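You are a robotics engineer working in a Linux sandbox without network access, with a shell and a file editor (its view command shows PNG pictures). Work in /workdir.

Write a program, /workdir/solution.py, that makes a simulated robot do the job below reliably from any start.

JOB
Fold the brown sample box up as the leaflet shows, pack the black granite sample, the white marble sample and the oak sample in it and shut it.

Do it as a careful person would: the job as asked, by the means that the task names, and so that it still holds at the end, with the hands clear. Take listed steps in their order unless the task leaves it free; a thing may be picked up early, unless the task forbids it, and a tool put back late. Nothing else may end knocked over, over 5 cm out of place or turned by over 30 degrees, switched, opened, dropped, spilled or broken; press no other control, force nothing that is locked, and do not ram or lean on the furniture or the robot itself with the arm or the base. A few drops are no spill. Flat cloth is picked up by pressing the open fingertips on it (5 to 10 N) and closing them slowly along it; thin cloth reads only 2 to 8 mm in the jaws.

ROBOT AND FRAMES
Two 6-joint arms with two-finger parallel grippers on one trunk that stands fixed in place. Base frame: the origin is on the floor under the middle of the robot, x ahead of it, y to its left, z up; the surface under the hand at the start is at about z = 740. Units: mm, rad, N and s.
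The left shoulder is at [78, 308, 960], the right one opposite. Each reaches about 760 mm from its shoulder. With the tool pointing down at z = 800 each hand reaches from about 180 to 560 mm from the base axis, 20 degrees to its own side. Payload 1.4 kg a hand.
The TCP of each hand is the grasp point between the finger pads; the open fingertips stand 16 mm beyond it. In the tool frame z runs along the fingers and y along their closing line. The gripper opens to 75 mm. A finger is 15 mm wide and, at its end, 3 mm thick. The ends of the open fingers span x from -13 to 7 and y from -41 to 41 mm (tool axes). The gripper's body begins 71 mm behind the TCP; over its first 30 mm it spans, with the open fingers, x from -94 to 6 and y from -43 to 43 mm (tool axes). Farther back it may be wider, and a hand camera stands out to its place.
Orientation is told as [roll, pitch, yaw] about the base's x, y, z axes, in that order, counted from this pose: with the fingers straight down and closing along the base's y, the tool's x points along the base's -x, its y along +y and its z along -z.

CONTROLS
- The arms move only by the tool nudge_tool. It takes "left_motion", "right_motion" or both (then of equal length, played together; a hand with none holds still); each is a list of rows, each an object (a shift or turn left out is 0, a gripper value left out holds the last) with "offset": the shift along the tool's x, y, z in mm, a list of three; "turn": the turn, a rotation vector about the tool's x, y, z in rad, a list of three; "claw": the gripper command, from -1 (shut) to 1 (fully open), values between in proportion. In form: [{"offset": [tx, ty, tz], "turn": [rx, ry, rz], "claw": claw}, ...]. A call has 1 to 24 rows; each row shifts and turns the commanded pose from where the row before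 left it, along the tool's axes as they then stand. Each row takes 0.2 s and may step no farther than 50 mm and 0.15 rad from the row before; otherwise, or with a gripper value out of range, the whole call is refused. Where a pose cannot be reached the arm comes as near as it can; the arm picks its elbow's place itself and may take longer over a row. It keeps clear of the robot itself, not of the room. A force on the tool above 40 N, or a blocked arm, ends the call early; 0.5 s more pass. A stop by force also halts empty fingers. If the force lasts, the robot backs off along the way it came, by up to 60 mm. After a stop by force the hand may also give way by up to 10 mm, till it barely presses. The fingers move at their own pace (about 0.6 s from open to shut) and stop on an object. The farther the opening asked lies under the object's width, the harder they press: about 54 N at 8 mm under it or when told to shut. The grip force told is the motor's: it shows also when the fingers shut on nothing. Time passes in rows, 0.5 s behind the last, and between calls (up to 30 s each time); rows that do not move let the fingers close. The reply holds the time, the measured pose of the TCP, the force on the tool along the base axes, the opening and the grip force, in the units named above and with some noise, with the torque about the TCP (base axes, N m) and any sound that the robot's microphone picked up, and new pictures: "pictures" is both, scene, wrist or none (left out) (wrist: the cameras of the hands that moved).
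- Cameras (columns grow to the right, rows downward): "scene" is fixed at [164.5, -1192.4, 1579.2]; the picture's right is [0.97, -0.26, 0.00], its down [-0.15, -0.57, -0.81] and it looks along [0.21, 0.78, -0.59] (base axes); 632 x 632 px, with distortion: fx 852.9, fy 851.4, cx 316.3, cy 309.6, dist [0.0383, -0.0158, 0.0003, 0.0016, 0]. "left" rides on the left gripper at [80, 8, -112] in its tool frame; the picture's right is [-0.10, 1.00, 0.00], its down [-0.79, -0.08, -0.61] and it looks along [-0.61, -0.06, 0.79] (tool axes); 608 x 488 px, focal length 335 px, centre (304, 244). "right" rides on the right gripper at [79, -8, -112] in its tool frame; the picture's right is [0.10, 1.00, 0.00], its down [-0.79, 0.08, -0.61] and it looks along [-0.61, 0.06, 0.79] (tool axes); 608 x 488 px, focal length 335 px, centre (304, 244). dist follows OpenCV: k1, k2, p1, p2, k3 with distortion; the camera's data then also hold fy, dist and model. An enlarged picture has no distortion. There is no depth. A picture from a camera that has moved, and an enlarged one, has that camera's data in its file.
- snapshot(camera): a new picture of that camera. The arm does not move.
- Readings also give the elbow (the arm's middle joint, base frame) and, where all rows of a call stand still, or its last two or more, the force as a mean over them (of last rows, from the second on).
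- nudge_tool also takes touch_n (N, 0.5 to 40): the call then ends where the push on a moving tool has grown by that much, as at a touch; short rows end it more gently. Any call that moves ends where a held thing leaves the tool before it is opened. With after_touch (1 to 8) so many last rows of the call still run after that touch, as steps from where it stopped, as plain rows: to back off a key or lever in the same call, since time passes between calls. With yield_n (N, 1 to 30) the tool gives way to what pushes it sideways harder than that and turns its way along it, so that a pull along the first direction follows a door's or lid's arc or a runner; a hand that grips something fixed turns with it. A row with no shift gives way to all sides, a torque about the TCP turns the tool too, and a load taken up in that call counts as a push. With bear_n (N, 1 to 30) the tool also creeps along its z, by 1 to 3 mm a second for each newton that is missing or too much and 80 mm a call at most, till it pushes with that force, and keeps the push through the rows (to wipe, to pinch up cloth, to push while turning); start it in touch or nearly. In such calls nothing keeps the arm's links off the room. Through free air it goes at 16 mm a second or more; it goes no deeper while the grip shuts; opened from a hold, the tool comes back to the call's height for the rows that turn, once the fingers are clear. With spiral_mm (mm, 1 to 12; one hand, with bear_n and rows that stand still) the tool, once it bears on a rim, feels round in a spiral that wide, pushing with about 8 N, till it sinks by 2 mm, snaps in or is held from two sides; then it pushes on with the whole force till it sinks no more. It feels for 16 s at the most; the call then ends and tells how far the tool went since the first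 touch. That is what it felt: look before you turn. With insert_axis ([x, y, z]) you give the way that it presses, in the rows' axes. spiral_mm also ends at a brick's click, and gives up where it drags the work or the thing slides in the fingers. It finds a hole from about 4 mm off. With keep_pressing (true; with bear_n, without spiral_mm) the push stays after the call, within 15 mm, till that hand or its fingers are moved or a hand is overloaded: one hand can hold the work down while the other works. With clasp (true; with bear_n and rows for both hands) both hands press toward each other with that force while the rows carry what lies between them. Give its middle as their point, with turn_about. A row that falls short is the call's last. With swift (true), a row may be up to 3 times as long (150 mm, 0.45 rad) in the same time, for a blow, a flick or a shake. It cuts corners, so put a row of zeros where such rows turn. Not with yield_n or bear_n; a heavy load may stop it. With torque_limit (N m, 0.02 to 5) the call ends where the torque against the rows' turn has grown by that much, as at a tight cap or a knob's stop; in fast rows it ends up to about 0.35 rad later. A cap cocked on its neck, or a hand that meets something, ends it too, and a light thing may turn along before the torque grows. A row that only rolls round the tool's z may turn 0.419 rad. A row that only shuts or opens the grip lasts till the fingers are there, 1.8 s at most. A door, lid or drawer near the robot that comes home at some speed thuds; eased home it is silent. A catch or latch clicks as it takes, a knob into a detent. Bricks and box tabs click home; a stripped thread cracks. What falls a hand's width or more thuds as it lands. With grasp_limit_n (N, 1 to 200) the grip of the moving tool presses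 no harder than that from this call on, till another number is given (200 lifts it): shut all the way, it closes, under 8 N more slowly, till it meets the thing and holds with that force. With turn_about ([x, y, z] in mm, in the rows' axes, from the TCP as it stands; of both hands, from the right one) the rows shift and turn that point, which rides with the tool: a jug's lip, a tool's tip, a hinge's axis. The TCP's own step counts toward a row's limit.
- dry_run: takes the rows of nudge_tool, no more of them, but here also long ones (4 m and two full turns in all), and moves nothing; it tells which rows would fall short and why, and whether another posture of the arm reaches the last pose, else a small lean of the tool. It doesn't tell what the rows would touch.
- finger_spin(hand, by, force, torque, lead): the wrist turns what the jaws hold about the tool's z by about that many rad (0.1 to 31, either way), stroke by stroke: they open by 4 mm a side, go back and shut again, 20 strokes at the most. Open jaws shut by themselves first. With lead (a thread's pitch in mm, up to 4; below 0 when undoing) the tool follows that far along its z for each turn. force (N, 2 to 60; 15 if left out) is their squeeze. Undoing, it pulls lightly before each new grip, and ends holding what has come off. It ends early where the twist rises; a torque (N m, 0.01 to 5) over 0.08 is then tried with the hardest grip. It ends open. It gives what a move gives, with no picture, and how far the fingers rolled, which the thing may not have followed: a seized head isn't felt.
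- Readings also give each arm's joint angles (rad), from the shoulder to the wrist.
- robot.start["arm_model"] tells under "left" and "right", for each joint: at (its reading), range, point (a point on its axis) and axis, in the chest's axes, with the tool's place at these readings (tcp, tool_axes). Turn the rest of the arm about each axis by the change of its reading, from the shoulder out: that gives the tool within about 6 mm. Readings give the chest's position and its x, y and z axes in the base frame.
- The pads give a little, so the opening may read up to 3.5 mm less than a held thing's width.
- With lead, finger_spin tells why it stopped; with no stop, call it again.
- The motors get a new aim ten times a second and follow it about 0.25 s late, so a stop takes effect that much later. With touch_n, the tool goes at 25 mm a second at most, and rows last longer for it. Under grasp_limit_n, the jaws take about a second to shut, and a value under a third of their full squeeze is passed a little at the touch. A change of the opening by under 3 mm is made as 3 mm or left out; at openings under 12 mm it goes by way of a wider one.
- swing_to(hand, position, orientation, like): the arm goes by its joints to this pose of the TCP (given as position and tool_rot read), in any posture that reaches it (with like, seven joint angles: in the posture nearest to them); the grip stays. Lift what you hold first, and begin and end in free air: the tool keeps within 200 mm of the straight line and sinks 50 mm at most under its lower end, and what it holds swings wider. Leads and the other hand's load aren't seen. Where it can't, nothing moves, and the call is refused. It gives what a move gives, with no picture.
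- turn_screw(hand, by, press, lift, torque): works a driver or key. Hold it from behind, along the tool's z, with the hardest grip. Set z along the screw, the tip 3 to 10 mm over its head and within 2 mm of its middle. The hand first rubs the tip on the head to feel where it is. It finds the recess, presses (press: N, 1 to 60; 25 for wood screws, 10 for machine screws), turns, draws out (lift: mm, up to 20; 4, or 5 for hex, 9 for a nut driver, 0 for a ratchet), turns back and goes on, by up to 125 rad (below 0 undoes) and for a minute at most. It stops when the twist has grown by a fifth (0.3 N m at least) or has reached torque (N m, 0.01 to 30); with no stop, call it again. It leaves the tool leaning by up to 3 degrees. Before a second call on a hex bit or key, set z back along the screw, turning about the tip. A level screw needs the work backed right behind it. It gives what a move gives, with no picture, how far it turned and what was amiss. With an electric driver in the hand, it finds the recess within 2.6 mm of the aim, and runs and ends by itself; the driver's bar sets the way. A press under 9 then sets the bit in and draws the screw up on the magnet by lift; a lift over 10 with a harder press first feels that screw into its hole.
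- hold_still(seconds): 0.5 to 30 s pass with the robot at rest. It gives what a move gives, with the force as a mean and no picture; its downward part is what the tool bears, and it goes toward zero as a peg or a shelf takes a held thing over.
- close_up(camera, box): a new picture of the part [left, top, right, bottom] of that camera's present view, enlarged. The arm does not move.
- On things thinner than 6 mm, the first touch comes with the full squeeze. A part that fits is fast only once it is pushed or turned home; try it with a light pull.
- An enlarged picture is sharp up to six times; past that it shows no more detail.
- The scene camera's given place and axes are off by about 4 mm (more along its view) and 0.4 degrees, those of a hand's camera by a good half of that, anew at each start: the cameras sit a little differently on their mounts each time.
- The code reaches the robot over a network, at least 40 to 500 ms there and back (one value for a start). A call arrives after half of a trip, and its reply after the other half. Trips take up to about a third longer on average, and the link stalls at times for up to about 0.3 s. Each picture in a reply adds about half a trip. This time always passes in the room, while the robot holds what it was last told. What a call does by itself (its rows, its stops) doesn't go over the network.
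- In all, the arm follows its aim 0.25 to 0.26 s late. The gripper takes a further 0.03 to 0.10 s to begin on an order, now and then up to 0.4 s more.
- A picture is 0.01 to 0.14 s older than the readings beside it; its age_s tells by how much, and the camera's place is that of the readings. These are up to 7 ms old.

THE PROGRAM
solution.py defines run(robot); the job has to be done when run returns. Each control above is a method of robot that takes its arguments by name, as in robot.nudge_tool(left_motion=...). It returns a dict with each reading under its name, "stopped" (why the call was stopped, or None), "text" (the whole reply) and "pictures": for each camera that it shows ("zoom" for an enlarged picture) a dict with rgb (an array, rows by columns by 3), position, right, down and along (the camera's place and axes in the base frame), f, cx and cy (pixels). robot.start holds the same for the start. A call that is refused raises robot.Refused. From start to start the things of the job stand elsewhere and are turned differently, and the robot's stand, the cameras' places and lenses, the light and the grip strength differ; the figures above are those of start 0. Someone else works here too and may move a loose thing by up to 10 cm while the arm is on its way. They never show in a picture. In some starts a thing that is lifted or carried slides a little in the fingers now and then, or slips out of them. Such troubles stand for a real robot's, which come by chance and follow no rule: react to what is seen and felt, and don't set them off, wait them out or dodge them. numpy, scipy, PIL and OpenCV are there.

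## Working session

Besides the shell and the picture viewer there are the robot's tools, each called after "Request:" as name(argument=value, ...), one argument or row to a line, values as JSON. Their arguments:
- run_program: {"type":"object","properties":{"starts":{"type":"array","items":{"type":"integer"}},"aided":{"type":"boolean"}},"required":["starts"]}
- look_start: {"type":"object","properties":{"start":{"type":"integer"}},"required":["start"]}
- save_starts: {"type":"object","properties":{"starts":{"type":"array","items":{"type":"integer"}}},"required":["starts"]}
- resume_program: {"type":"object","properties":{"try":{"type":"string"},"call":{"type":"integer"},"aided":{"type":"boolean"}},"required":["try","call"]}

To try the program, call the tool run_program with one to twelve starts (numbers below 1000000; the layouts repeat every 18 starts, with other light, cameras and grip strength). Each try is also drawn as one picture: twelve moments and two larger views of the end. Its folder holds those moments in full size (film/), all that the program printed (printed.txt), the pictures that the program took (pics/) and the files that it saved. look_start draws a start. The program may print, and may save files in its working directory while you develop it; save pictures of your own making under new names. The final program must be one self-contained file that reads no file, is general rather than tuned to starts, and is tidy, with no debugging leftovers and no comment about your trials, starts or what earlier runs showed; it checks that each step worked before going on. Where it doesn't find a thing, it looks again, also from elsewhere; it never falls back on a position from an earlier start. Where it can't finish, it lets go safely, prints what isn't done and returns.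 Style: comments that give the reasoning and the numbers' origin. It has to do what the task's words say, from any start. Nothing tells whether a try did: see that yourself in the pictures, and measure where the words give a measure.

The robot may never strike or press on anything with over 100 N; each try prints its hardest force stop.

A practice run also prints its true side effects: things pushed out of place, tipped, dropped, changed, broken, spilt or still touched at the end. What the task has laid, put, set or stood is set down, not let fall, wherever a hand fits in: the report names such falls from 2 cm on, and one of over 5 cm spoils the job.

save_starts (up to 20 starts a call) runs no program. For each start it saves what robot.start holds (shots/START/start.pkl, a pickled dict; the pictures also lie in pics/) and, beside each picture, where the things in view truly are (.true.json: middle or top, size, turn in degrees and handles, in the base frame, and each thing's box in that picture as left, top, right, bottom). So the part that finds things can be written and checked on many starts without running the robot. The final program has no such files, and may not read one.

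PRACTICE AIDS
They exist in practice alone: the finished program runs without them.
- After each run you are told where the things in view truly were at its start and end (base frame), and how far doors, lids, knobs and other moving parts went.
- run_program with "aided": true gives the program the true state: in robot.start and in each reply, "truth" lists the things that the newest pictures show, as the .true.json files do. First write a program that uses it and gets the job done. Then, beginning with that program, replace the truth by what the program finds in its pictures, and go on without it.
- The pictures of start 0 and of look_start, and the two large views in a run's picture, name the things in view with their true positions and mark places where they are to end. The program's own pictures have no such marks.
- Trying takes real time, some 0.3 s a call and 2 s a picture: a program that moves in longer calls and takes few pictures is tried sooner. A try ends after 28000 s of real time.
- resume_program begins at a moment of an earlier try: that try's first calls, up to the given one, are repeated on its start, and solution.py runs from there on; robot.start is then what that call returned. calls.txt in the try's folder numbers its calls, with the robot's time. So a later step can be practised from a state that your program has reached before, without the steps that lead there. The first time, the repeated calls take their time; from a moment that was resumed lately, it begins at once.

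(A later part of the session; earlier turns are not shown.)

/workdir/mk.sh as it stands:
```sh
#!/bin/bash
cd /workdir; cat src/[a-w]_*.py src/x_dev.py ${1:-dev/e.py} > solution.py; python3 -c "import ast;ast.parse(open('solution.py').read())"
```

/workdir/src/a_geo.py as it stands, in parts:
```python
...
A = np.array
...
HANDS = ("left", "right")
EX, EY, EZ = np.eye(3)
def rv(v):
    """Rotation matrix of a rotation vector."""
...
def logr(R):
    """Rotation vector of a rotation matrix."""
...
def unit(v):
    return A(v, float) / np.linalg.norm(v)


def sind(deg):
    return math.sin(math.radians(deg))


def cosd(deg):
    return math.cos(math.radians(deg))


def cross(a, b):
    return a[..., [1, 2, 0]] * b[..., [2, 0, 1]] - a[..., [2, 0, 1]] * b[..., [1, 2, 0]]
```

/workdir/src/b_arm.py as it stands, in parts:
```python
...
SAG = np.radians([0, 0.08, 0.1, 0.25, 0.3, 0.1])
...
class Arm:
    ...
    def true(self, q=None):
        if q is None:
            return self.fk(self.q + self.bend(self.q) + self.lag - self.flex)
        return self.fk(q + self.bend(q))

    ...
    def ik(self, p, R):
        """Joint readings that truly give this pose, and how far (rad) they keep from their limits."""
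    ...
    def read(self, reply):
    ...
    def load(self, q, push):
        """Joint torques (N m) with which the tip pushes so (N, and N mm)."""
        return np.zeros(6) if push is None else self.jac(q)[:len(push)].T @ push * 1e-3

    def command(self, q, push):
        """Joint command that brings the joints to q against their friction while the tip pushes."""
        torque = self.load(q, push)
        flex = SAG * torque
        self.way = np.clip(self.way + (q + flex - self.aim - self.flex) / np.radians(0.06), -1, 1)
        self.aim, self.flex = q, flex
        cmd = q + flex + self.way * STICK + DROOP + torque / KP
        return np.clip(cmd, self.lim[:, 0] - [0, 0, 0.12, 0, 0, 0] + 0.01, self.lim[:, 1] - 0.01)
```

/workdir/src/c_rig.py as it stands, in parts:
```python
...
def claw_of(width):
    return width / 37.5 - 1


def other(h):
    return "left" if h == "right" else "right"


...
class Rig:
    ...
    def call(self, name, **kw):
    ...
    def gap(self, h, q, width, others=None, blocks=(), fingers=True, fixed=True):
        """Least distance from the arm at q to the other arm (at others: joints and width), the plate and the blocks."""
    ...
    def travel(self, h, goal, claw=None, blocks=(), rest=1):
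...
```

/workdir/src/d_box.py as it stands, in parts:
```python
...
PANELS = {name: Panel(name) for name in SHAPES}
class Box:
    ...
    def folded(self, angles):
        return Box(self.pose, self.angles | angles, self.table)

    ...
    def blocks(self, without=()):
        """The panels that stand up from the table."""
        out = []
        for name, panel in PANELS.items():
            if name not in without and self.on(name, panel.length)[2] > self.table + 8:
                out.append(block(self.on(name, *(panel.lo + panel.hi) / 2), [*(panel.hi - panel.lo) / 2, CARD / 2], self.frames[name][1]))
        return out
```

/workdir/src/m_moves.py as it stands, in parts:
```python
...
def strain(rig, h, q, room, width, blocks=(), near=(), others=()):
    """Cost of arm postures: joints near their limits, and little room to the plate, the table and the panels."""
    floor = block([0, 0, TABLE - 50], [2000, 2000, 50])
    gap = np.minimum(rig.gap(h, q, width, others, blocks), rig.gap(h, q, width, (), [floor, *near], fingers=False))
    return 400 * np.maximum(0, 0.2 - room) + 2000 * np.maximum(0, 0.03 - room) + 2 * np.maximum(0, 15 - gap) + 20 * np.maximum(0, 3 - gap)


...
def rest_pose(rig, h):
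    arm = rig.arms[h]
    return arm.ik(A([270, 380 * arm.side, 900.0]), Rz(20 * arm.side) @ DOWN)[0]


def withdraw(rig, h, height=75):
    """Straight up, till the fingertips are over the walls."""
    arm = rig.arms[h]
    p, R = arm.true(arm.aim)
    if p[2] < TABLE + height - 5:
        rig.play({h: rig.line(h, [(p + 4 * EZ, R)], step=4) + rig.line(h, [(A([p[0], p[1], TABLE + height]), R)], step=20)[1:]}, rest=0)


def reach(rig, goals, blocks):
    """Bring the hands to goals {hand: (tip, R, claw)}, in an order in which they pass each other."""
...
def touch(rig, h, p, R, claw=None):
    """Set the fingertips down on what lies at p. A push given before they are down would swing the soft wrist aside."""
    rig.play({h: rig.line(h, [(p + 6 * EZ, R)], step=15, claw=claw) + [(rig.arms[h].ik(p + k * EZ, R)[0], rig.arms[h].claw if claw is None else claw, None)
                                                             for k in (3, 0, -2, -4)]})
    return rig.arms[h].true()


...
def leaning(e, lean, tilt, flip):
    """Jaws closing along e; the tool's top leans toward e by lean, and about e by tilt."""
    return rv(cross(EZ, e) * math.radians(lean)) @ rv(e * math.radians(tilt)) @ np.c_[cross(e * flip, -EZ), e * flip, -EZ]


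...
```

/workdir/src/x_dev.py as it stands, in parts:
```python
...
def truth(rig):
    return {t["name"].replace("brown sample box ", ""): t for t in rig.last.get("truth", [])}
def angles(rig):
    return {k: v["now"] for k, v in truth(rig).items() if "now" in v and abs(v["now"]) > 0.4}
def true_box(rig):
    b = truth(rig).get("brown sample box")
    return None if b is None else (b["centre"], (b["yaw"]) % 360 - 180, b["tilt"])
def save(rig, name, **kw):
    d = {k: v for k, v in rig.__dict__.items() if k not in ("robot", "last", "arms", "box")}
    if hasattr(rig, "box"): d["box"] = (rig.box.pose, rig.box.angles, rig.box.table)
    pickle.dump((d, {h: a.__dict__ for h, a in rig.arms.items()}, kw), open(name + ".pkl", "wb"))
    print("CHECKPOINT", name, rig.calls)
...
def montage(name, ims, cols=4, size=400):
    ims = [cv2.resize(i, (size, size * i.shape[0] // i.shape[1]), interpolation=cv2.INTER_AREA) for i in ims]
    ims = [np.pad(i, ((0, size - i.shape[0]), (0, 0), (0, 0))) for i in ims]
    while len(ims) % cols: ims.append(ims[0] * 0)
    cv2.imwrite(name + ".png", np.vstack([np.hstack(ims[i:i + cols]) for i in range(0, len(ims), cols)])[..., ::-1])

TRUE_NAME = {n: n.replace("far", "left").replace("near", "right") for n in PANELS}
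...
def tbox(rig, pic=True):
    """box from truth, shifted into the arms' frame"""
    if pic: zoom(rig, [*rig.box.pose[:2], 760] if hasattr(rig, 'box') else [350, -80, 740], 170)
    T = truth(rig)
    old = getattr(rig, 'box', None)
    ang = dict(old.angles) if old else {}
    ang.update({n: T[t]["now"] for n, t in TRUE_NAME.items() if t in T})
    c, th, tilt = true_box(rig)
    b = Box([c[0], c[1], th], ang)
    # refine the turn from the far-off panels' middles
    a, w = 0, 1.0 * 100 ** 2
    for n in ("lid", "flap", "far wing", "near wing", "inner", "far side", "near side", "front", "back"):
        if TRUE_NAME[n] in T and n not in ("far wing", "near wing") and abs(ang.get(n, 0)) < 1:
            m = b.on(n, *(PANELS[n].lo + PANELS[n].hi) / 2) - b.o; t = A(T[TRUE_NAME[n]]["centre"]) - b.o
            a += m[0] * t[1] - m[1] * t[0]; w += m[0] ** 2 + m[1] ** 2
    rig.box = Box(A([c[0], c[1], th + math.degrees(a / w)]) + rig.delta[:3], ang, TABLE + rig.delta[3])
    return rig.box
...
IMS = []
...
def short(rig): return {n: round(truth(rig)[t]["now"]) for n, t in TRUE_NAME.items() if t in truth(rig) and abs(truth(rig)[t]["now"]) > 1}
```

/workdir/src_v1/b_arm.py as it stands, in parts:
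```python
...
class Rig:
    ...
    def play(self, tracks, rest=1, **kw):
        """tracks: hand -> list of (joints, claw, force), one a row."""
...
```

Request:
resume_program(
  try="027_start16",
  call=26,
  aided=true,
)

```text
start 16: the program ran to its end; ended at 144 s after 55 calls; force stops 0; side effects: none; picture: runs/029_start16/film.png
truly, at the start (base frame, mm): brown sample box middle [401.0, -45.0, 741.0], turned -164.0 degrees; black granite sample middle [381.0, 309.0, 762.0], turned -100.0 degrees; brown sample box inside top [402.0, -46.0, 743.0], turned -164.0 degrees; white marble sample middle [464.0, 290.0, 762.0], turned -107.0 degrees; oak sample middle [547.0, 270.0, 762.0], turned -101.0 degrees; sample board middle [464.0, 290.0, 746.0], turned -103.0 degrees; brown sample box right front ear middle [261.0, 27.0, 741.0], turned to -0.0 degrees (shut 90.0, open 0.0); brown sample box right side middle [291.0, -76.0, 741.0], turned to 0.0 degrees (shut 90.0, open 0.0); brown sample box inner wall middle [358.0, 108.0, 741.0], turned to 0.0 degrees (shut 90.0, open 0.0); brown sample box front wall middle [373.0, 57.0, 741.0], turned to -0.0 degrees (shut 90.0, open 0.0); brown sample box wall top middle [365.0, 82.0, 741.0], turned to -0.0 degrees (shut 90.0, open 0.0); brown sample box left front ear middle [483.0, 90.0, 741.0], turned to -0.0 degrees (shut 90.0, open 0.0); brown sample box right back ear middle [319.0, -177.0, 741.0], turned to 0.0 degrees (shut 90.0, open 0.0); brown sample box back wall middle [430.0, -146.0, 741.0], turned to -0.0 degrees (shut 90.0, open 0.0); brown sample box left side middle [512.0, -13.0, 741.0], turned to 0.0 degrees (shut 90.0, open 0.0); brown sample box right lid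 wing middle [357.0, -274.0, 741.0], turned to 0.0 degrees (shut 90.0, open 0.0)
truly, at the end (base frame, mm): brown sample box middle [396.0, -42.0, 742.0], turned -165.0 degrees; black granite sample middle [381.0, 309.0, 762.0], turned -100.0 degrees; brown sample box inside top [396.0, -44.0, 743.0], turned -165.0 degrees; white marble sample middle [464.0, 290.0, 762.0], turned -107.0 degrees; oak sample middle [547.0, 270.0, 762.0], turned -101.0 degrees; brown sample box lid flap middle [475.0, -332.0, 746.0], turned to 14.2 degrees (shut 90.0, open 0.0); brown sample box lid middle [450.0, -241.0, 742.0], turned to -0.2 degrees (shut 90.0, open 0.0); brown sample box left lid wing middle [552.0, -216.0, 742.0], turned to 0.1 degrees (shut 90.0, open 0.0); brown sample box right lid wing middle [349.0, -271.0, 742.0], turned to 0.1 degrees (shut 90.0, open 0.0); brown sample box back wall middle [423.0, -144.0, 742.0], turned to 0.1 degrees (shut 90.0, open 0.0); brown sample box left back ear middle [534.0, -113.0, 742.0], turned to 0.1 degrees (shut 90.0, open 0.0); brown sample box right back ear middle [313.0, -173.0, 747.0], turned to 0.0 degrees (shut 90.0, open 0.0); sample board middle [464.0, 290.0, 746.0], turned -103.0 degrees; brown sample box inner wall middle [354.0, 110.0, 746.0], turned to 11.3 degrees (shut 90.0, open 0.0); brown sample box left side middle [507.0, -12.0, 742.0], turned to 0.0 degrees (shut 90.0, open 0.0); brown sample box right side middle [285.0, -72.0, 747.0], turned to 14.2 degrees (shut 90.0, open 0.0)
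truly, parts that move: brown sample box right front ear turns from 90 (shut) to 0 (open) degrees: -0 at the start, -0 to -0 on the way, 0 at the end; brown sample box right side turns from 90 (shut) to 0 (open) degrees: 0 at the start, 0 to 14.2 on the way, 14.2 at the end; brown sample box inner wall turns from 90 (shut) to 0 (open) degrees: 0 at the start, 0 to 34.3 on the way, 11.3 at the end; brown sample box front wall turns from 90 (shut) to 0 (open) degrees: -0 at the start, -0.1 to -0 on the way, 0 at the end; brown sample box wall top turns from 90 (shut) to 0 (open) degrees: -0 at the start, -0.4 to 5.4 on the way, -0.4 at the end; brown sample box left front ear turns from 90 (shut) to 0 (open) degrees: -0 at the start, -0 to -0 on the way, 0 at the end; brown sample box right back ear turns from 90 (shut) to 0 (open) degrees: 0 at the start, 0 to 0 on the way, 0 at the end; brown sample box back wall turns from 90 (shut) to 0 (open) degrees: -0 at the start, -0 to 0.1 on the way, 0.1 at the end
far side l 14 (0, -20, 1, -38) w62 g0 u-9.2 z1.7/-1.0 f2|w62 g0 u-11.7 z2.9/0.3 f20|w42 g7 u2.7 z4.4/4.2 f11|w10 g0 u2.0 z9.8/15.9 f13| 0.0 [ 3.  -1.  -0.1]
REACH left [524.9 -10.6 815. ] [ 33.4  74.1  19.   69.7  76.9 -39.7]
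near side l 7 (0, 10, -1, -38) w62 g0 u-3.5 z5.1/2.3 f6|w62 g0 u-2.3 z8.1/5.3 f20|w46 g8 u6.5 z6.8/5.2 f13|w42 g11 u7.2 z7.3/32.9 f19| 0.0 [-6.   2.   0.3]
inner r 6 (20, -5, 1, -38) w62 g0 u-0.1 z4.5/2.1 f4|w62 g0 u1.5 z7.7/5.6 f21|w42 g7 u7.2 z7.5/6.0 f9|w42 g11 u5.8 z10.3/35.4 f16| 11.3 [ 0.   3.  -0.3]
near wing r 15 (0, 0, 1, -33) w54 g0 u0.1 z3.6/2.2 f11|w54 g0 u-1.1 z5.2/3.5 f22|w38 g11 u0.4 z4.9/3.8 f14|w0 g24 u1.1 z5.7/5.7 f16| 0.0 [-3.  -1.  -0.7]
flap r 0 (0, 0, -1, -38) w54 g0 u-4.4 z3.0/0.7 f3|w54 g0 u-4.0 z5.7/3.3 f21|w37 g12 u1.4 z5.0/3.2 f8|w34 g8 u1.2 z7.9/28.7 f23| 14.2 [ 1.   0.  -0.1]
125.85263514518738 1.484138602
```

```bash
cd /workdir
sed -i 's/flex = SAG \* torque/flex = 0.4 * SAG * torque/' src/b_arm.py
cat > dev/e.py <<'EOF'
import time
def stroke(rig, box, name, inside, top, first, seat=16, squeeze=9, rpress=18, hands=HANDS):
    panel = PANELS[name]
    o, Rp = box.folded({name:0}).frames[name]
    e = unit(Rp[:, 0] * [1, 1, 0])
    L = panel.length; rest=box.angles[name]
    span = inside + L*cosd(rest)+1.5*sind(rest)
    wide = min(span + 12, 75)
    lean0=2.5 if rest<8 else 1
    def pose(v, lean, tilt, flip, width):
        R = leaning(e, lean, tilt, flip)
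        return o + v * Rp[:, 1] - inside * e + flip * R[:, 1] * width / 2 + (1.5 + 6.4 * abs(R[2, 0])) * EZ, R
    best = None
    for h in hands:
        options = [(v, tilt, flip, end) for v in (-15, 0, 15) for tilt in range(-25, 26, 5) for flip in (1, -1) for end in (-40, -35, -30)]
        poses = [[pose(v, lean, tilt, flip, wide) for lean in (lean0, end)] for v, tilt, flip, end in options]
        q, room = rig.arms[h].ik(A([[p for p, R in o] for o in poses]), A([[R for p, R in o] for o in poses]))
        cost = strain(rig, h, q, room, wide, box.blocks(without=[name])).max(1)
        cost += A([0.1 * abs(v) + 0.7 * abs(tilt) + 3 * (40 + end) for v, tilt, flip, end in options])
        if best is None or cost.min() < best[0]:
            best = cost.min(), h, options[cost.argmin()]
    _, h, (v, tilt, flip, end) = best
    arm = rig.arms[h]
    def state():
        p,R=arm.true(); a=p-flip*R[:,1]*arm.width/2; b=p+flip*R[:,1]*arm.width/2
        return 'w%.0f g%.0f u%.0f l%.0f a%s|'%(arm.width,arm.grip,(a-o)@e,math.degrees(math.asin(flip*R[2,1])),short(rig).get(name))
    def row(lean, width, claw, press, share):
        R = rv(cross(EZ, e) * math.radians(lean)) @ R0
        half = flip * R[:, 1] * width / 2
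        return arm.ik(a + half, R)[0], claw_of(claw), np.r_[-press * EZ, cross(half, share * press * EZ)]
    p, R = pose(v, lean0, tilt, flip, wide)
    reach(rig, {h: (p + 45 * EZ, R, claw_of(wide))}, box.blocks())
    p, R0 = touch(rig, h, p, R); a = p - flip * R0[:, 1] * arm.width / 2
    if rest<8:
        rig.play({h: [row(0, arm.width, wide, f*seat, 0) for f in (.4, .7, 1)]})
        p, R0 = arm.true(); a = p - flip * R0[:, 1] * arm.width / 2
    s=state()
    rig.play({h: [row(1, w, span-9, seat, 0.4 if rest<8 else 1) for w in np.linspace(wide, span, 3)]}, rest=3, grasp_limit_n=squeeze)
    s+=state()
    p, R0 = arm.true(); a = p - flip * R0[:, 1] * arm.width / 2; w=arm.width
    turn=end-lean0
    al0=math.degrees(math.atan2(L*sind(rest),span))
    def width_at(lean):
        al=al0-lean; return (inside*cosd(al)+math.sqrt(L*L-(inside*sind(al))**2))*cosd(al0)+w-span
    rig.play({h: [row(lean, width_at(lean), width_at(lean)-12, rpress, 1) for lean in np.linspace(0, turn, 8)]})
    s+=state()
    w=arm.width
    if w<width_at(turn)-5 and not first:
        last=inside*cosd(end)+L*cosd(top+end)+2 if top+end<=90 else (inside*sind(top)+3)/sind(top+end)
        for k in range(2):
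            rig.play({h: [row(turn, x, last, rpress, 1) for x in np.linspace(arm.width,max(last,arm.width-22),5)]})
            s+=state()
        w=arm.width
    rig.play({h: [row(turn, x, x, 10, 1) for x in np.linspace(w,wide,4)[1:]]}, rest=0, grasp_limit_n=200)
    rig.play({h: [row(lean, wide, wide, 4, 1) for lean in np.linspace(turn, 0, 4)[1:]]}, rest=0)
    withdraw(rig, h, 55)
    b=tbox(rig)
    print(name,h[0],round(best[0]),best[2],s,b.angles[name],b.pose-box.pose)
def run(robot):
    rig,kw=load(robot,'027_start16/cal')
    t=time.time()
    tbox(rig)
    for name,ds,top in (('near side',(15,25,30),135),('flap',(22,32),165),('near wing',(22,32),165)):
        for k,d in enumerate(ds):
            stroke(rig,rig.box,name,d,top,k==0)
            if rig.box.angles[name]>60: break
    print(time.time()-t,time.process_time())
EOF
./mk.sh
```

```text
(no output)
```

Request:
resume_program(
  try="027_start16",
  call=26,
  aided=true,
)

```text
start 16: the program ran to its end; ended at 154 s after 69 calls; force stops 0; side effects: none; picture: runs/030_start16/film.png
truly, at the start (base frame, mm): brown sample box middle [401.0, -45.0, 741.0], turned -164.0 degrees; black granite sample middle [381.0, 309.0, 762.0], turned -100.0 degrees; brown sample box inside top [402.0, -46.0, 743.0], turned -164.0 degrees; white marble sample middle [464.0, 290.0, 762.0], turned -107.0 degrees; oak sample middle [547.0, 270.0, 762.0], turned -101.0 degrees; sample board middle [464.0, 290.0, 746.0], turned -103.0 degrees; brown sample box right front ear middle [261.0, 27.0, 741.0], turned to -0.0 degrees (shut 90.0, open 0.0); brown sample box right side middle [291.0, -76.0, 741.0], turned to 0.0 degrees (shut 90.0, open 0.0); brown sample box inner wall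 middle [358.0, 108.0, 741.0], turned to 0.0 degrees (shut 90.0, open 0.0); brown sample box front wall middle [373.0, 57.0, 741.0], turned to -0.0 degrees (shut 90.0, open 0.0); brown sample box wall top middle [365.0, 82.0, 741.0], turned to -0.0 degrees (shut 90.0, open 0.0); brown sample box left front ear middle [483.0, 90.0, 741.0], turned to -0.0 degrees (shut 90.0, open 0.0); brown sample box right back ear middle [319.0, -177.0, 741.0], turned to 0.0 degrees (shut 90.0, open 0.0); brown sample box back wall middle [430.0, -146.0, 741.0], turned to -0.0 degrees (shut 90.0, open 0.0); brown sample box left side middle [512.0, -13.0, 741.0], turned to 0.0 degrees (shut 90.0, open 0.0); brown sample box right lid wing middle [357.0, -274.0, 741.0], turned to 0.0 degrees (shut 90.0, open 0.0)
truly, at the end (base frame, mm): brown sample box middle [387.0, -57.0, 742.0], turned -166.0 degrees; black granite sample middle [381.0, 309.0, 762.0], turned -100.0 degrees; white marble sample middle [464.0, 290.0, 762.0], turned -107.0 degrees; oak sample middle [547.0, 270.0, 762.0], turned -101.0 degrees; brown sample box right side middle [275.0, -86.0, 743.0], turned to 2.4 degrees (shut 90.0, open 0.0); brown sample box right lid wing middle [337.0, -285.0, 742.0], turned to 0.1 degrees (shut 90.0, open 0.0); brown sample box lid middle [438.0, -256.0, 741.0], turned to 0.0 degrees (shut 90.0, open 0.0); brown sample box right front ear middle [249.0, 18.0, 743.0], turned to 0.1 degrees (shut 90.0, open 0.0); brown sample box right back ear middle [302.0, -187.0, 743.0], turned to 0.1 degrees (shut 90.0, open 0.0); brown sample box lid flap middle [462.0, -348.0, 742.0], turned to 0.1 degrees (shut 90.0, open 0.0); brown sample box front wall middle [361.0, 45.0, 742.0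], turned to 0.0 degrees (shut 90.0, open 0.0); brown sample box back wall middle [413.0, -159.0, 742.0], turned to -0.0 degrees (shut 90.0, open 0.0); brown sample box wall top middle [354.0, 71.0, 742.0], turned to -0.0 degrees (shut 90.0, open 0.0); brown sample box inner wall middle [347.0, 97.0, 742.0], turned to -0.0 degrees (shut 90.0, open 0.0); brown sample box left lid wing middle [541.0, -232.0, 742.0], turned to 0.0 degrees (shut 90.0, open 0.0); brown sample box left side middle [498.0, -28.0, 742.0], turned to 0.0 degrees (shut 90.0, open 0.0)
truly, parts that move: brown sample box right front ear turns from 90 (shut) to 0 (open) degrees: -0 at the start, -0 to 0.1 on the way, 0.1 at the end; brown sample box right side turns from 90 (shut) to 0 (open) degrees: 0 at the start, 0 to 2.4 on the way, 2.4 at the end; brown sample box inner wall turns from 90 (shut) to 0 (open) degrees: 0 at the start, 0 to 0 on the way, -0 at the end; brown sample box front wall turns from 90 (shut) to 0 (open) degrees: -0 at the start, -0 to -0 on the way, 0 at the end; brown sample box wall top turns from 90 (shut) to 0 (open) degrees: -0 at the start, -0 to -0 on the way, -0 at the end; brown sample box left front ear turns from 90 (shut) to 0 (open) degrees: -0 at the start, -0 to -0 on the way, 0 at the end; brown sample box right back ear turns from 90 (shut) to 0 (open) degrees: 0 at the start, 0 to 0.1 on the way, 0.1 at the end; brown sample box back wall turns from 90 (shut) to 0 (open) degrees: -0 at the start, -0.1 to -0 on the way, -0 at the end
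near side l 7 (0, 10, -1, -40) w75 g0 u-8 l-2 aNone|w55 g10 u1 l-2 aNone|w37 g0 u-1 l39 aNone| 0.0 [-6.   0.   0.3]
near side l 7 (0, 10, -1, -40) w74 g0 u-21 l-1 aNone|w64 g3 u-13 l0 aNone|w40 g0 u-14 l41 aNone| 0.0 [-2.   0.   0.2]
near side l 7 (0, 10, -1, -40) w75 g0 u-27 l-1 aNone|w68 g0 u-21 l-0 aNone|w43 g0 u-21 l41 aNone| 0.0 [-2.   1.   0.1]
flap r 0 (0, 0, -1, -40) w72 g0 u-21 l-2 aNone|w57 g9 u-15 l-3 aNone|w35 g0 u-14 l38 aNone| 0.1 [ 2.  -6.   0.1]
flap r 0 (0, 0, -1, -40) w75 g0 u-30 l-2 aNone|w66 g9 u-26 l-2 aNone|w39 g0 u-25 l38 aNone| 0.1 [ 2. -4.  0.]
near wing r 30 (0, 0, 1, -30) w75 g0 u-20 l-2 aNone|w57 g11 u-14 l-2 aNone|w41 g0 u-15 l29 aNone| 0.1 [-4. -1. -1.]
near wing r 30 (0, 0, 1, -30) w75 g0 u-28 l-2 aNone|w66 g8 u-22 l-2 aNone|w46 g0 u-24 l29 aNone| 0.1 [-4.  -2.  -1.2]
121.95232033729553 2.007864686
```

```bash
cd /workdir && python3 - <<'EOF'
s=open('dev/e.py').read()
s=s.replace("""    p, R0 = touch(rig, h, p, R); a""","""    rig.last=rig.call('snapshot',camera=h)
    p, R0 = touch(rig, h, p, R); a""")
s=s.replace("""    rig.play({h: [row(1, w, span-9, seat, 0.4 if rest<8 else 1) for w in np.linspace(wide, span, 3)]}, rest=3, grasp_limit_n=squeeze)""",
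"""    if rest<8: span=L-3; squeeze=18; inside=0
    rig.play({h: [row(0, w, 0, 12, 0.3 if rest<8 else 1) for w in np.linspace(wide, span, 4)]}, rest=3, grasp_limit_n=squeeze)""")
s=s.replace("""    rig.play({h: [row(lean, width_at(lean), width_at(lean)-12, rpress, 1) for lean in np.linspace(0, turn, 8)]})
    s+=state()
""","""    rows=[row(lean, width_at(lean), 0, rpress, 1) for lean in np.linspace(0, turn, 10)]
    for part in ([rows] if first else [rows[:4],rows[4:7],rows[7:]]):
        rig.play({h: part})
        s+=state()
""")
s=s.replace("(('near side',(15,25,30),135),('flap',(22,32),165),('near wing',(22,32),165))","(('near side',(7,22,30,33),135),('flap',(7,28,34),165))")
s=s.replace("if rig.box.angles[name]>60: break","if rig.box.angles[name]>60 or rig.box.angles[name]<8: break\n            if k==0: save(rig,name[:4])")
s=s.replace("    b=tbox(rig)\n    print(name","    b=tbox(rig,False)\n    print(name")
s=s.replace("    for name,ds","    for name,ds").replace("        for k,d in enumerate(ds):","        tbox(rig)\n        for k,d in enumerate(ds):")
open('dev/e.py','w').write(s)
s=open('src/x_dev.py').read()
s=s.replace("    c, th, tilt = true_box(rig)\n    b = Box","    c, th, tilt = true_box(rig) or (old.pose - rig.delta[:3], old.pose[2] - rig.delta[2], 0)\n    b = Box")
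open('src/x_dev.py','w').write(s)
EOF
./mk.sh
```

```text
(no output)
```

Request:
resume_program(
  try="027_start16",
  call=26,
  aided=true,
)

```text
start 16: the program crashed; ended at 95 s after 29 calls; force stops 0; side effects: ws box flap is still touched; picture: runs/031_start16/film.png
truly, at the start (base frame, mm): brown sample box middle [401.0, -45.0, 741.0], turned -164.0 degrees; black granite sample middle [381.0, 309.0, 762.0], turned -100.0 degrees; brown sample box inside top [402.0, -46.0, 743.0], turned -164.0 degrees; white marble sample middle [464.0, 290.0, 762.0], turned -107.0 degrees; oak sample middle [547.0, 270.0, 762.0], turned -101.0 degrees; sample board middle [464.0, 290.0, 746.0], turned -103.0 degrees; brown sample box right front ear middle [261.0, 27.0, 741.0], turned to -0.0 degrees (shut 90.0, open 0.0); brown sample box right side middle [291.0, -76.0, 741.0], turned to 0.0 degrees (shut 90.0, open 0.0); brown sample box inner wall middle [358.0, 108.0, 741.0], turned to 0.0 degrees (shut 90.0, open 0.0); brown sample box front wall middle [373.0, 57.0, 741.0], turned to -0.0 degrees (shut 90.0, open 0.0); brown sample box wall top middle [365.0, 82.0, 741.0], turned to -0.0 degrees (shut 90.0, open 0.0); brown sample box left front ear middle [483.0, 90.0, 741.0], turned to -0.0 degrees (shut 90.0, open 0.0); brown sample box right back ear middle [319.0, -177.0, 741.0], turned to 0.0 degrees (shut 90.0, open 0.0); brown sample box back wall middle [430.0, -146.0, 741.0], turned to -0.0 degrees (shut 90.0, open 0.0); brown sample box left side middle [512.0, -13.0, 741.0], turned to 0.0 degrees (shut 90.0, open 0.0); brown sample box right lid wing middle [357.0, -274.0, 741.0], turned to 0.0 degrees (shut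 90.0, open 0.0)
truly, at the end (base frame, mm): brown sample box middle [397.0, -42.0, 742.0], turned -163.0 degrees; black granite sample middle [381.0, 309.0, 762.0], turned -100.0 degrees; brown sample box inside top [397.0, -44.0, 743.0], turned -163.0 degrees; white marble sample middle [464.0, 290.0, 762.0], turned -107.0 degrees; oak sample middle [547.0, 270.0, 762.0], turned -101.0 degrees; brown sample box lid flap middle [480.0, -323.0, 757.0], turned to 56.3 degrees (shut 90.0, open 0.0); brown sample box right side middle [286.0, -75.0, 742.0], turned to 0.0 degrees (shut 90.0, open 0.0); brown sample box lid middle [455.0, -239.0, 741.0], turned to -0.0 degrees (shut 90.0, open 0.0); brown sample box right back ear middle [316.0, -176.0, 742.0], turned to 0.0 degrees (shut 90.0, open 0.0); brown sample box left lid wing middle [557.0, -212.0, 742.0], turned to 0.1 degrees (shut 90.0, open 0.0); brown sample box right lid wing middle [355.0, -272.0, 741.0], turned to 0.1 degrees (shut 90.0, open 0.0); brown sample box back wall middle [427.0, -143.0, 741.0], turned to 0.0 degrees (shut 90.0, open 0.0); brown sample box front wall middle [367.0, 58.0, 742.0], turned to -0.0 degrees (shut 90.0, open 0.0); brown sample box wall top middle [359.0, 84.0, 742.0], turned to -0.0 degrees (shut 90.0, open 0.0); brown sample box left back ear middle [537.0, -110.0, 742.0], turned to 0.0 degrees (shut 90.0, open 0.0); brown sample box inner wall middle [351.0, 110.0, 742.0], turned to -0.0 degrees (shut 90.0, open 0.0)
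truly, parts that move: brown sample box right front ear turns from 90 (shut) to 0 (open) degrees: -0 at the start, -0 to -0 on the way, -0 at the end; brown sample box right side turns from 90 (shut) to 0 (open) degrees: 0 at the start, 0 to 1.2 on the way, 0 at the end; brown sample box inner wall turns from 90 (shut) to 0 (open) degrees: 0 at the start, 0 to 0 on the way, -0 at the end; brown sample box front wall turns from 90 (shut) to 0 (open) degrees: -0 at the start, -0 to -0 on the way, -0 at the end; brown sample box wall top turns from 90 (shut) to 0 (open) degrees: -0 at the start, -0 to -0 on the way, -0 at the end; brown sample box left front ear turns from 90 (shut) to 0 (open) degrees: -0 at the start, -0 to -0 on the way, 0 at the end; brown sample box right back ear turns from 90 (shut) to 0 (open) degrees: 0 at the start, 0 to 0 on the way, 0 at the end; brown sample box back wall turns from 90 (shut) to 0 (open) degrees: -0 at the start, -0.1 to -0 on the way, 0 at the end
near side l 7 (0, 10, -1, -40) w65 g0 u1 l-2 aNone|w42 g8 u10 l-1 a1|w9 g0 u12 l39 aNone| -0.0 [-4.   0.   0.3]
flap r 0 (0, 0, -1, -40) w57 g0 u-7 l-3 aNone|w36 g7 u0 l-2 a2|w34 g15 u-1 l39 a43| 14.2 [ 1.  -2.   0.2]
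CHECKPOINT flap 47
TEXT 55 ['right hand out of reach, approached as far as the arm can: row 3 (row 3: the arm would meet the other arm; short by 7.0 mm and 0.035 rad)']
Traceback (most recent call last):
  File "solution.py", line 1018, in run
    stroke(rig,rig.box,name,d,top,k==0)
    ~~~~~~^^^^^^^^^^^^^^^^^^^^^^^^^^^^^
  File "solution.py", line 997, in stroke
    rig.play({h: part})
    ~~~~~~~~^^^^^^^^^^^
  File "solution.py", line 310, in play
    raise Failed("the move was cut short")
<run_path>.Failed: the move was cut short
```

```bash
cd /workdir && cat > dev/e.py <<'EOF'
def study(rig, box, name, inside, squeeze, press, share, lean0, h='right', v=0, flip=-1, tilt=0):
    panel = PANELS[name]
    o, Rp = box.folded({name:0}).frames[name]
    e = unit(Rp[:, 0] * [1, 1, 0])
    L = panel.length
    span = inside + L
    wide = min(span + 10, 75)
    arm = rig.arms[h]
    def state():
        p,R=arm.true(); a=p-flip*R[:,1]*arm.width/2
        t=truth(rig).get(TRUE_NAME[name],{})
        return 'w%.1f g%.0f u%.0f z%.1f l%.1f a%s f%.0f|'%(arm.width,arm.grip,(a-o)@e,a[2]-box.table,math.degrees(math.asin(flip*R[2,1])),t.get('now'),arm.force[2])
    def row(lean, width, claw, press, share):
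        R = rv(cross(EZ, e) * math.radians(lean)) @ R0
        half = flip * R[:, 1] * width / 2
        return arm.ik(a + half, R)[0], claw_of(claw), np.r_[-press * EZ, cross(half, share * press * EZ)]
    R = leaning(e, lean0, tilt, flip)
    p = o + v * Rp[:, 1] - inside * e + flip * R[:, 1] * wide / 2 + 1.5 * EZ
    reach(rig, {h: (p + 30 * EZ, R, claw_of(wide))}, box.blocks())
    rig.last=rig.call('snapshot',camera=h)
    p, R0 = touch(rig, h, p, R); a = p - flip * R0[:, 1] * arm.width / 2
    s=state()
    rig.play({h: [row(0, w, 0, press, share) for w in np.linspace(wide, span, 4)]}, rest=8, grasp_limit_n=squeeze)
    s+=state()
    IMS.append(rig.call('close_up',camera=h,box=[150,130,450,280])['pictures']['zoom']['rgb'])
    p, R0 = arm.true(); a = p - flip * R0[:, 1] * arm.width / 2; w=arm.width
    lean=0
    if w>L-8:
      for lean in (-3,-6,-9,-13):
        rig.play({h:[row(lean+1.5,w,0,press,1),row(lean,w,0,press,1)]},rest=0)
        s+=state()
        if arm.width<w-8: break
    rig.play({h: [row(lean, arm.width, wide, 4, 1)]}, rest=1, grasp_limit_n=200)
    withdraw(rig, h, 35)
    print(name,inside,squeeze,press,share,lean0,s)
def run(robot):
    rig,kw=load(robot,'027_start16/cal')
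    for par in ((15,6,14,0.5,4),(15,12,16,0.5,4),(6,12,16,0.5,4),(6,18,10,0,4)):
        study(rig,tbox(rig),'flap',*par)
    montage('m',IMS,2,700)
EOF
./mk.sh
```

```text
(no output)
```

Request:
resume_program(
  try="027_start16",
  call=26,
  aided=true,
)

```text
start 16: the program ran to its end; ended at 101 s after 47 calls; force stops 0; side effects: none; picture: runs/032_start16/film.png
truly, at the start (base frame, mm): brown sample box middle [401.0, -45.0, 741.0], turned -164.0 degrees; black granite sample middle [381.0, 309.0, 762.0], turned -100.0 degrees; brown sample box inside top [402.0, -46.0, 743.0], turned -164.0 degrees; white marble sample middle [464.0, 290.0, 762.0], turned -107.0 degrees; oak sample middle [547.0, 270.0, 762.0], turned -101.0 degrees; sample board middle [464.0, 290.0, 746.0], turned -103.0 degrees; brown sample box right front ear middle [261.0, 27.0, 741.0], turned to -0.0 degrees (shut 90.0, open 0.0); brown sample box right side middle [291.0, -76.0, 741.0], turned to 0.0 degrees (shut 90.0, open 0.0); brown sample box inner wall middle [358.0, 108.0, 741.0], turned to 0.0 degrees (shut 90.0, open 0.0); brown sample box front wall middle [373.0, 57.0, 741.0], turned to -0.0 degrees (shut 90.0, open 0.0); brown sample box wall top middle [365.0, 82.0, 741.0], turned to -0.0 degrees (shut 90.0, open 0.0); brown sample box left front ear middle [483.0, 90.0, 741.0], turned to -0.0 degrees (shut 90.0, open 0.0); brown sample box right back ear middle [319.0, -177.0, 741.0], turned to 0.0 degrees (shut 90.0, open 0.0); brown sample box back wall middle [430.0, -146.0, 741.0], turned to -0.0 degrees (shut 90.0, open 0.0); brown sample box left side middle [512.0, -13.0, 741.0], turned to 0.0 degrees (shut 90.0, open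 0.0); brown sample box right lid wing middle [357.0, -274.0, 741.0], turned to 0.0 degrees (shut 90.0, open 0.0)
truly, at the end (base frame, mm): brown sample box middle [402.0, -42.0, 742.0], turned -164.0 degrees; black granite sample middle [381.0, 309.0, 762.0], turned -100.0 degrees; brown sample box inside top [403.0, -44.0, 743.0], turned -164.0 degrees; white marble sample middle [464.0, 290.0, 762.0], turned -107.0 degrees; oak sample middle [547.0, 270.0, 762.0], turned -101.0 degrees; brown sample box lid flap middle [485.0, -331.0, 742.0], turned to 0.0 degrees (shut 90.0, open 0.0); brown sample box lid middle [459.0, -240.0, 741.0], turned to -0.0 degrees (shut 90.0, open 0.0); brown sample box left lid wing middle [561.0, -214.0, 742.0], turned to 0.0 degrees (shut 90.0, open 0.0); brown sample box right lid wing middle [359.0, -272.0, 742.0], turned to 0.0 degrees (shut 90.0, open 0.0); brown sample box back wall middle [431.0, -144.0, 742.0], turned to 0.0 degrees (shut 90.0, open 0.0); brown sample box left back ear middle [542.0, -111.0, 742.0], turned to 0.0 degrees (shut 90.0, open 0.0); brown sample box right back ear middle [321.0, -175.0, 742.0], turned to 0.0 degrees (shut 90.0, open 0.0); sample board middle [464.0, 290.0, 746.0], turned -103.0 degrees; brown sample box left side middle [513.0, -11.0, 742.0], turned to 0.0 degrees (shut 90.0, open 0.0); brown sample box right side middle [291.0, -74.0, 742.0], turned to 0.0 degrees (shut 90.0, open 0.0); brown sample box inner wall middle [358.0, 110.0, 741.0], turned to 0.0 degrees (shut 90.0, open 0.0)
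truly, parts that move: brown sample box right front ear turns from 90 (shut) to 0 (open) degrees: -0 at the start, -0 to -0 on the way, -0 at the end; brown sample box right side turns from 90 (shut) to 0 (open) degrees: 0 at the start, 0 to 0 on the way, 0 at the end; brown sample box inner wall turns from 90 (shut) to 0 (open) degrees: 0 at the start, 0 to 0 on the way, 0 at the end; brown sample box front wall turns from 90 (shut) to 0 (open) degrees: -0 at the start, -0 to -0 on the way, -0 at the end; brown sample box wall top turns from 90 (shut) to 0 (open) degrees: -0 at the start, -0 to -0 on the way, 0 at the end; brown sample box left front ear turns from 90 (shut) to 0 (open) degrees: -0 at the start, -0 to -0 on the way, -0 at the end; brown sample box right back ear turns from 90 (shut) to 0 (open) degrees: 0 at the start, 0 to 0 on the way, 0 at the end; brown sample box back wall turns from 90 (shut) to 0 (open) degrees: -0 at the start, -0 to -0 on the way, 0 at the end
flap 15 6 14 0.5 4 w63.0 g0 u-15 z4.4 l-4.0 a0.0 f4|w41.0 g7 u-4 z3.2 l-3.3 a0.5 f11|w41.0 g6 u-3 z3.4 l-0.9 a2.7 f11|w41.0 g6 u-3 z3.4 l2.0 a5.9 f11|w40.8 g6 u-3 z3.5 l4.9 a9.0 f12|w40.8 g6 u-3 z3.9 l8.8 a13.0 f12|
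flap 15 12 16 0.5 4 w62.8 g0 u-13 z4.5 l-4.0 a0.0 f4|w42.0 g13 u-4 z3.3 l-3.6 a0.0 f13|w42.0 g12 u-3 z3.4 l-1.3 a2.2 f13|w42.0 g12 u-3 z3.5 l1.7 a5.6 f14|w42.0 g10 u-3 z3.9 l4.8 a9.1 f13|w41.8 g10 u-3 z3.6 l8.5 a13.3 f14|
flap 6 12 16 0.5 4 w53.8 g0 u-4 z4.0 l-3.9 a0.0 f4|w35.5 g11 u3 z3.1 l-3.7 a0.0 f13|w35.2 g10 u4 z3.3 l-1.7 a2.1 f13|w35.2 g10 u4 z3.5 l1.1 a4.9 f14|w35.2 g9 u3 z3.6 l4.2 a8.0 f14|w35.2 g9 u3 z3.9 l7.8 a11.5 f14|
flap 6 18 10 0 4 w54.2 g0 u-5 z3.8 l-3.9 a0.0 f4|w29.8 g14 u7 z3.4 l-3.6 a1.3 f8|
```

```bash
cd /workdir
cat > dev/e.py <<'EOF'
import time
def clear_of(rig,h,q,blocks):
    mate=rig.arms[other(h)]
    if rig.gap(h,q,75,fixed=False).min()<35:
        withdraw(rig,mate.name); rig.travel(mate.name,rest_pose(rig,mate.name),blocks=blocks,rest=0)
def stroke(rig, box, name, top, squeeze=10, hands=HANDS):
    panel = PANELS[name]
    o, Rp = box.folded({name:0}).frames[name]
    e = unit(Rp[:, 0] * [1, 1, 0])
    L = panel.length; rest=box.angles[name]; flat=rest<8
    edge=L*cosd(rest)+1.5*sind(rest)
    wide=75; margin=8 if L>42 else 10
    inside=min(wide-margin-edge, 24 if flat else 34); wide=inside+edge+margin
    lean0=4 if flat else 2
    def pose(v, lean, tilt, flip, width):
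        R = leaning(e, lean, tilt, flip)
        return o + v * Rp[:, 1] - inside * e + flip * R[:, 1] * width / 2 + (1.5 + 6.4 * abs(R[2, 0])) * EZ, R
    best = None
    for h in hands:
        options = [(v, tilt, flip, end) for v in (-15, 0, 15) for tilt in range(-25, 26, 5) for flip in (1, -1) for end in (-40, -35, -30)]
        poses = [[pose(v, lean, tilt, flip, wide) for lean in (lean0, end)] for v, tilt, flip, end in options]
        q, room = rig.arms[h].ik(A([[p for p, R in o] for o in poses]), A([[R for p, R in o] for o in poses]))
        cost = strain(rig, h, q, room, wide, box.blocks(without=[name])).max(1)
        cost += A([0.1 * abs(v) + 0.9 * abs(tilt) + 3 * (40 + end) for v, tilt, flip, end in options])
        if best is None or cost.min() < best[0]:
            best = cost.min(), h, options[cost.argmin()], q[cost.argmin()]
    _, h, (v, tilt, flip, end), q = best
    arm = rig.arms[h]
    def state():
        p,R=arm.true(); a=p-flip*R[:,1]*arm.width/2
        return 'w%.0f g%.0f u%.0f l%.0f a%s|'%(arm.width,arm.grip,(a-o)@e,math.degrees(math.asin(flip*R[2,1])),short(rig).get(name))
    def row(lean, width, claw, press, share):
        R = rv(cross(EZ, e) * math.radians(lean)) @ R0
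        half = flip * R[:, 1] * width / 2
        return arm.ik(a + half, R)[0], claw_of(claw), np.r_[-press * EZ, cross(half, share * press * EZ)]
    p, R = pose(v, lean0, tilt, flip, wide)
    clear_of(rig,h,q,box.blocks())
    if np.linalg.norm(arm.true(arm.aim)[0]-p)>70 or np.linalg.norm(logr(arm.true(arm.aim)[1].T@R))>0.3:
        reach(rig, {h: (p + 45 * EZ, R, claw_of(wide))}, box.blocks())
    if flat: rig.last=rig.call('snapshot',camera=h)
    p, R0 = touch(rig, h, p, R, claw_of(wide)); a = p - flip * R0[:, 1] * arm.width / 2
    s=state()
    rig.play({h: [row(0, w, 0, f, 0.5 if flat else 1) for w,f in zip(np.linspace(wide, wide-margin, 4),(6,11,15,15))]}, rest=6, grasp_limit_n=squeeze)
    s+=state()
    p, R0 = arm.true(); a = p - flip * R0[:, 1] * arm.width / 2; w=arm.width
    d=max(0,w-edge)
    turn=end-lean0
    al0=math.degrees(math.atan2(L*sind(rest),w))
    def width_at(lean):
        al=al0-lean; return (d*cosd(al)+math.sqrt(max(0,L*L-(d*sind(al))**2)))*cosd(al0)+w-d-edge
    last=d*cosd(end)+L*cosd(top+end)+2 if top+end<=90 else (d*sind(top)+3)/sind(top+end)
    if w>edge-6:
        rows=[row(lean, width_at(lean), last, 17, 1) for lean in np.linspace(0, turn, 10)]
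        for part in ([rows] if flat else [rows[:6],rows[6:]]):
            rig.play({h: part})
            s+=state()
        if arm.width<width_at(turn)-4 and not flat:
            for k in range(2):
                rig.play({h: [row(turn, x, last, 17, 1) for x in np.linspace(arm.width,max(last,arm.width-22),5)]})
                s+=state()
    else: turn=0
    w=arm.width
    rig.play({h: [row(turn, x, x, 10, 1) for x in np.linspace(w,wide,4)[1:]]+[row(lean, wide, wide, 4, 1) for lean in np.linspace(turn, 0, 4)[1:]]}, rest=0, grasp_limit_n=200)
    withdraw(rig, h, 25)
    b=tbox(rig,False)
    print(name,h[0],round(best[0]),best[2],s,b.angles[name],b.pose-box.pose)
def run(robot):
    rig,kw=load(robot,'027_start16/cal')
    t=time.time()
    for name,top in (('flap',165),('near side',135),('far side',135),('near wing',165)):
        tbox(rig)
        for k in range(4):
            stroke(rig,rig.box,name,top)
            if rig.box.angles[name]>60: break
        for h in HANDS: withdraw(rig,h)
        save(rig,name.replace(' ',''))
    print(time.time()-t,time.process_time())
EOF
./mk.sh
```

```text
(no output)
```

Request:
resume_program(
  try="027_start16",
  call=26,
  aided=true,
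)

```text
start 16: the program crashed; ended at 102 s after 27 calls; force stops 0; side effects: ws box flap is still touched; picture: runs/033_start16/film.png
truly, at the start (base frame, mm): brown sample box middle [401.0, -45.0, 741.0], turned -164.0 degrees; black granite sample middle [381.0, 309.0, 762.0], turned -100.0 degrees; brown sample box inside top [402.0, -46.0, 743.0], turned -164.0 degrees; white marble sample middle [464.0, 290.0, 762.0], turned -107.0 degrees; oak sample middle [547.0, 270.0, 762.0], turned -101.0 degrees; sample board middle [464.0, 290.0, 746.0], turned -103.0 degrees; brown sample box right front ear middle [261.0, 27.0, 741.0], turned to -0.0 degrees (shut 90.0, open 0.0); brown sample box right side middle [291.0, -76.0, 741.0], turned to 0.0 degrees (shut 90.0, open 0.0); brown sample box inner wall middle [358.0, 108.0, 741.0], turned to 0.0 degrees (shut 90.0, open 0.0); brown sample box front wall middle [373.0, 57.0, 741.0], turned to -0.0 degrees (shut 90.0, open 0.0); brown sample box wall top middle [365.0, 82.0, 741.0], turned to -0.0 degrees (shut 90.0, open 0.0); brown sample box left front ear middle [483.0, 90.0, 741.0], turned to -0.0 degrees (shut 90.0, open 0.0); brown sample box right back ear middle [319.0, -177.0, 741.0], turned to 0.0 degrees (shut 90.0, open 0.0); brown sample box back wall middle [430.0, -146.0, 741.0], turned to -0.0 degrees (shut 90.0, open 0.0); brown sample box left side middle [512.0, -13.0, 741.0], turned to 0.0 degrees (shut 90.0, open 0.0); brown sample box right lid wing middle [357.0, -274.0, 741.0], turned to 0.0 degrees (shut 90.0, open 0.0)
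truly, at the end (base frame, mm): brown sample box middle [402.0, -42.0, 742.0], turned -164.0 degrees; black granite sample middle [381.0, 309.0, 762.0], turned -100.0 degrees; brown sample box inside top [403.0, -44.0, 743.0], turned -164.0 degrees; white marble sample middle [464.0, 290.0, 762.0], turned -107.0 degrees; oak sample middle [547.0, 270.0, 762.0], turned -101.0 degrees; brown sample box lid flap middle [477.0, -301.0, 756.0], turned to 129.4 degrees (shut 90.0, open 0.0); brown sample box lid middle [459.0, -239.0, 741.0], turned to 0.0 degrees (shut 90.0, open 0.0); brown sample box left lid wing middle [561.0, -213.0, 742.0], turned to 0.1 degrees (shut 90.0, open 0.0); brown sample box right lid wing middle [359.0, -271.0, 742.0], turned to 0.1 degrees (shut 90.0, open 0.0); brown sample box back wall middle [431.0, -143.0, 742.0], turned to -0.0 degrees (shut 90.0, open 0.0); brown sample box left back ear middle [542.0, -111.0, 742.0], turned to 0.1 degrees (shut 90.0, open 0.0); brown sample box right back ear middle [321.0, -174.0, 742.0], turned to 0.0 degrees (shut 90.0, open 0.0); brown sample box left side middle [513.0, -10.0, 742.0], turned to -0.0 degrees (shut 90.0, open 0.0); brown sample box right side middle [291.0, -74.0, 742.0], turned to 0.0 degrees (shut 90.0, open 0.0); sample board middle [464.0, 290.0, 746.0], turned -103.0 degrees; box leaflet middle [735.0, -51.0, 873.0], turned -85.0 degrees
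truly, parts that move: brown sample box right front ear turns from 90 (shut) to 0 (open) degrees: -0 at the start, -0 to -0 on the way, -0 at the end; brown sample box right side turns from 90 (shut) to 0 (open) degrees: 0 at the start, 0 to 0 on the way, 0 at the end; brown sample box inner wall turns from 90 (shut) to 0 (open) degrees: 0 at the start, 0 to 0 on the way, 0 at the end; brown sample box front wall turns from 90 (shut) to 0 (open) degrees: -0 at the start, -0 to -0 on the way, 0 at the end; brown sample box wall top turns from 90 (shut) to 0 (open) degrees: -0 at the start, -0 to -0 on the way, -0 at the end; brown sample box left front ear turns from 90 (shut) to 0 (open) degrees: -0 at the start, -0 to -0 on the way, -0 at the end; brown sample box right back ear turns from 90 (shut) to 0 (open) degrees: 0 at the start, 0 to 0 on the way, 0 at the end; brown sample box back wall turns from 90 (shut) to 0 (open) degrees: -0 at the start, -0.1 to -0 on the way, -0 at the end
flap r 0 (0, 0, -1, -40) w72 g0 u-24 l-4 aNone|w52 g11 u-14 l-3 aNone|w24 g0 u-13 l39 a5| 5.4 [ 2.  -2.  -0.1]
flap r 0 (0, 0, -1, -40) w72 g0 u-21 l-4 a5|w50 g7 u-10 l-3 a6|w35 g7 u-1 l42 a50| 21.1 [0. 0. 0.]
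flap r 0 (0, 0, -1, -40) w75 g0 u-28 l-2 a21|w57 g6 u-21 l-1 a23|w42 g3 u-15 l22 a53|w34 g9 u-11 l40 a64|w34 g8 u-12 l43 a67|w34 g7 u-12 l43 a67| 35.1 [-2.   8.   0.2]
TEXT 53 ['stopped in row 3 (right hand): the held thing left the tool; the commanded pose is now the measured one']
Traceback (most recent call last):
  File "solution.py", line 1021, in run
    stroke(rig,rig.box,name,top)
    ~~~~~~^^^^^^^^^^^^^^^^^^^^^^
  File "solution.py", line 1007, in stroke
    rig.play({h: [row(turn, x, last, 17, 1) for x in np.linspace(arm.width,max(last,arm.width-22),5)]})
    ~~~~~~~~^^^^^^^^^^^^^^^^^^^^^^^^^^^^^^^^^^^^^^^^^^^^^^^^^^^^^^^^^^^^^^^^^^^^^^^^^^^^^^^^^^^^^^^^^^^
  File "solution.py", line 310, in play
    raise Failed("the move was cut short")
<run_path>.Failed: the move was cut short
```

```bash
cd /workdir && tail -4 runs/033_start16/calls.txt | cut -c1-400
```

```text
50 96.5 s nudge_tool
51 98.5 s nudge_tool
52 100.4 s nudge_tool
53 101.8 s nudge_tool
```

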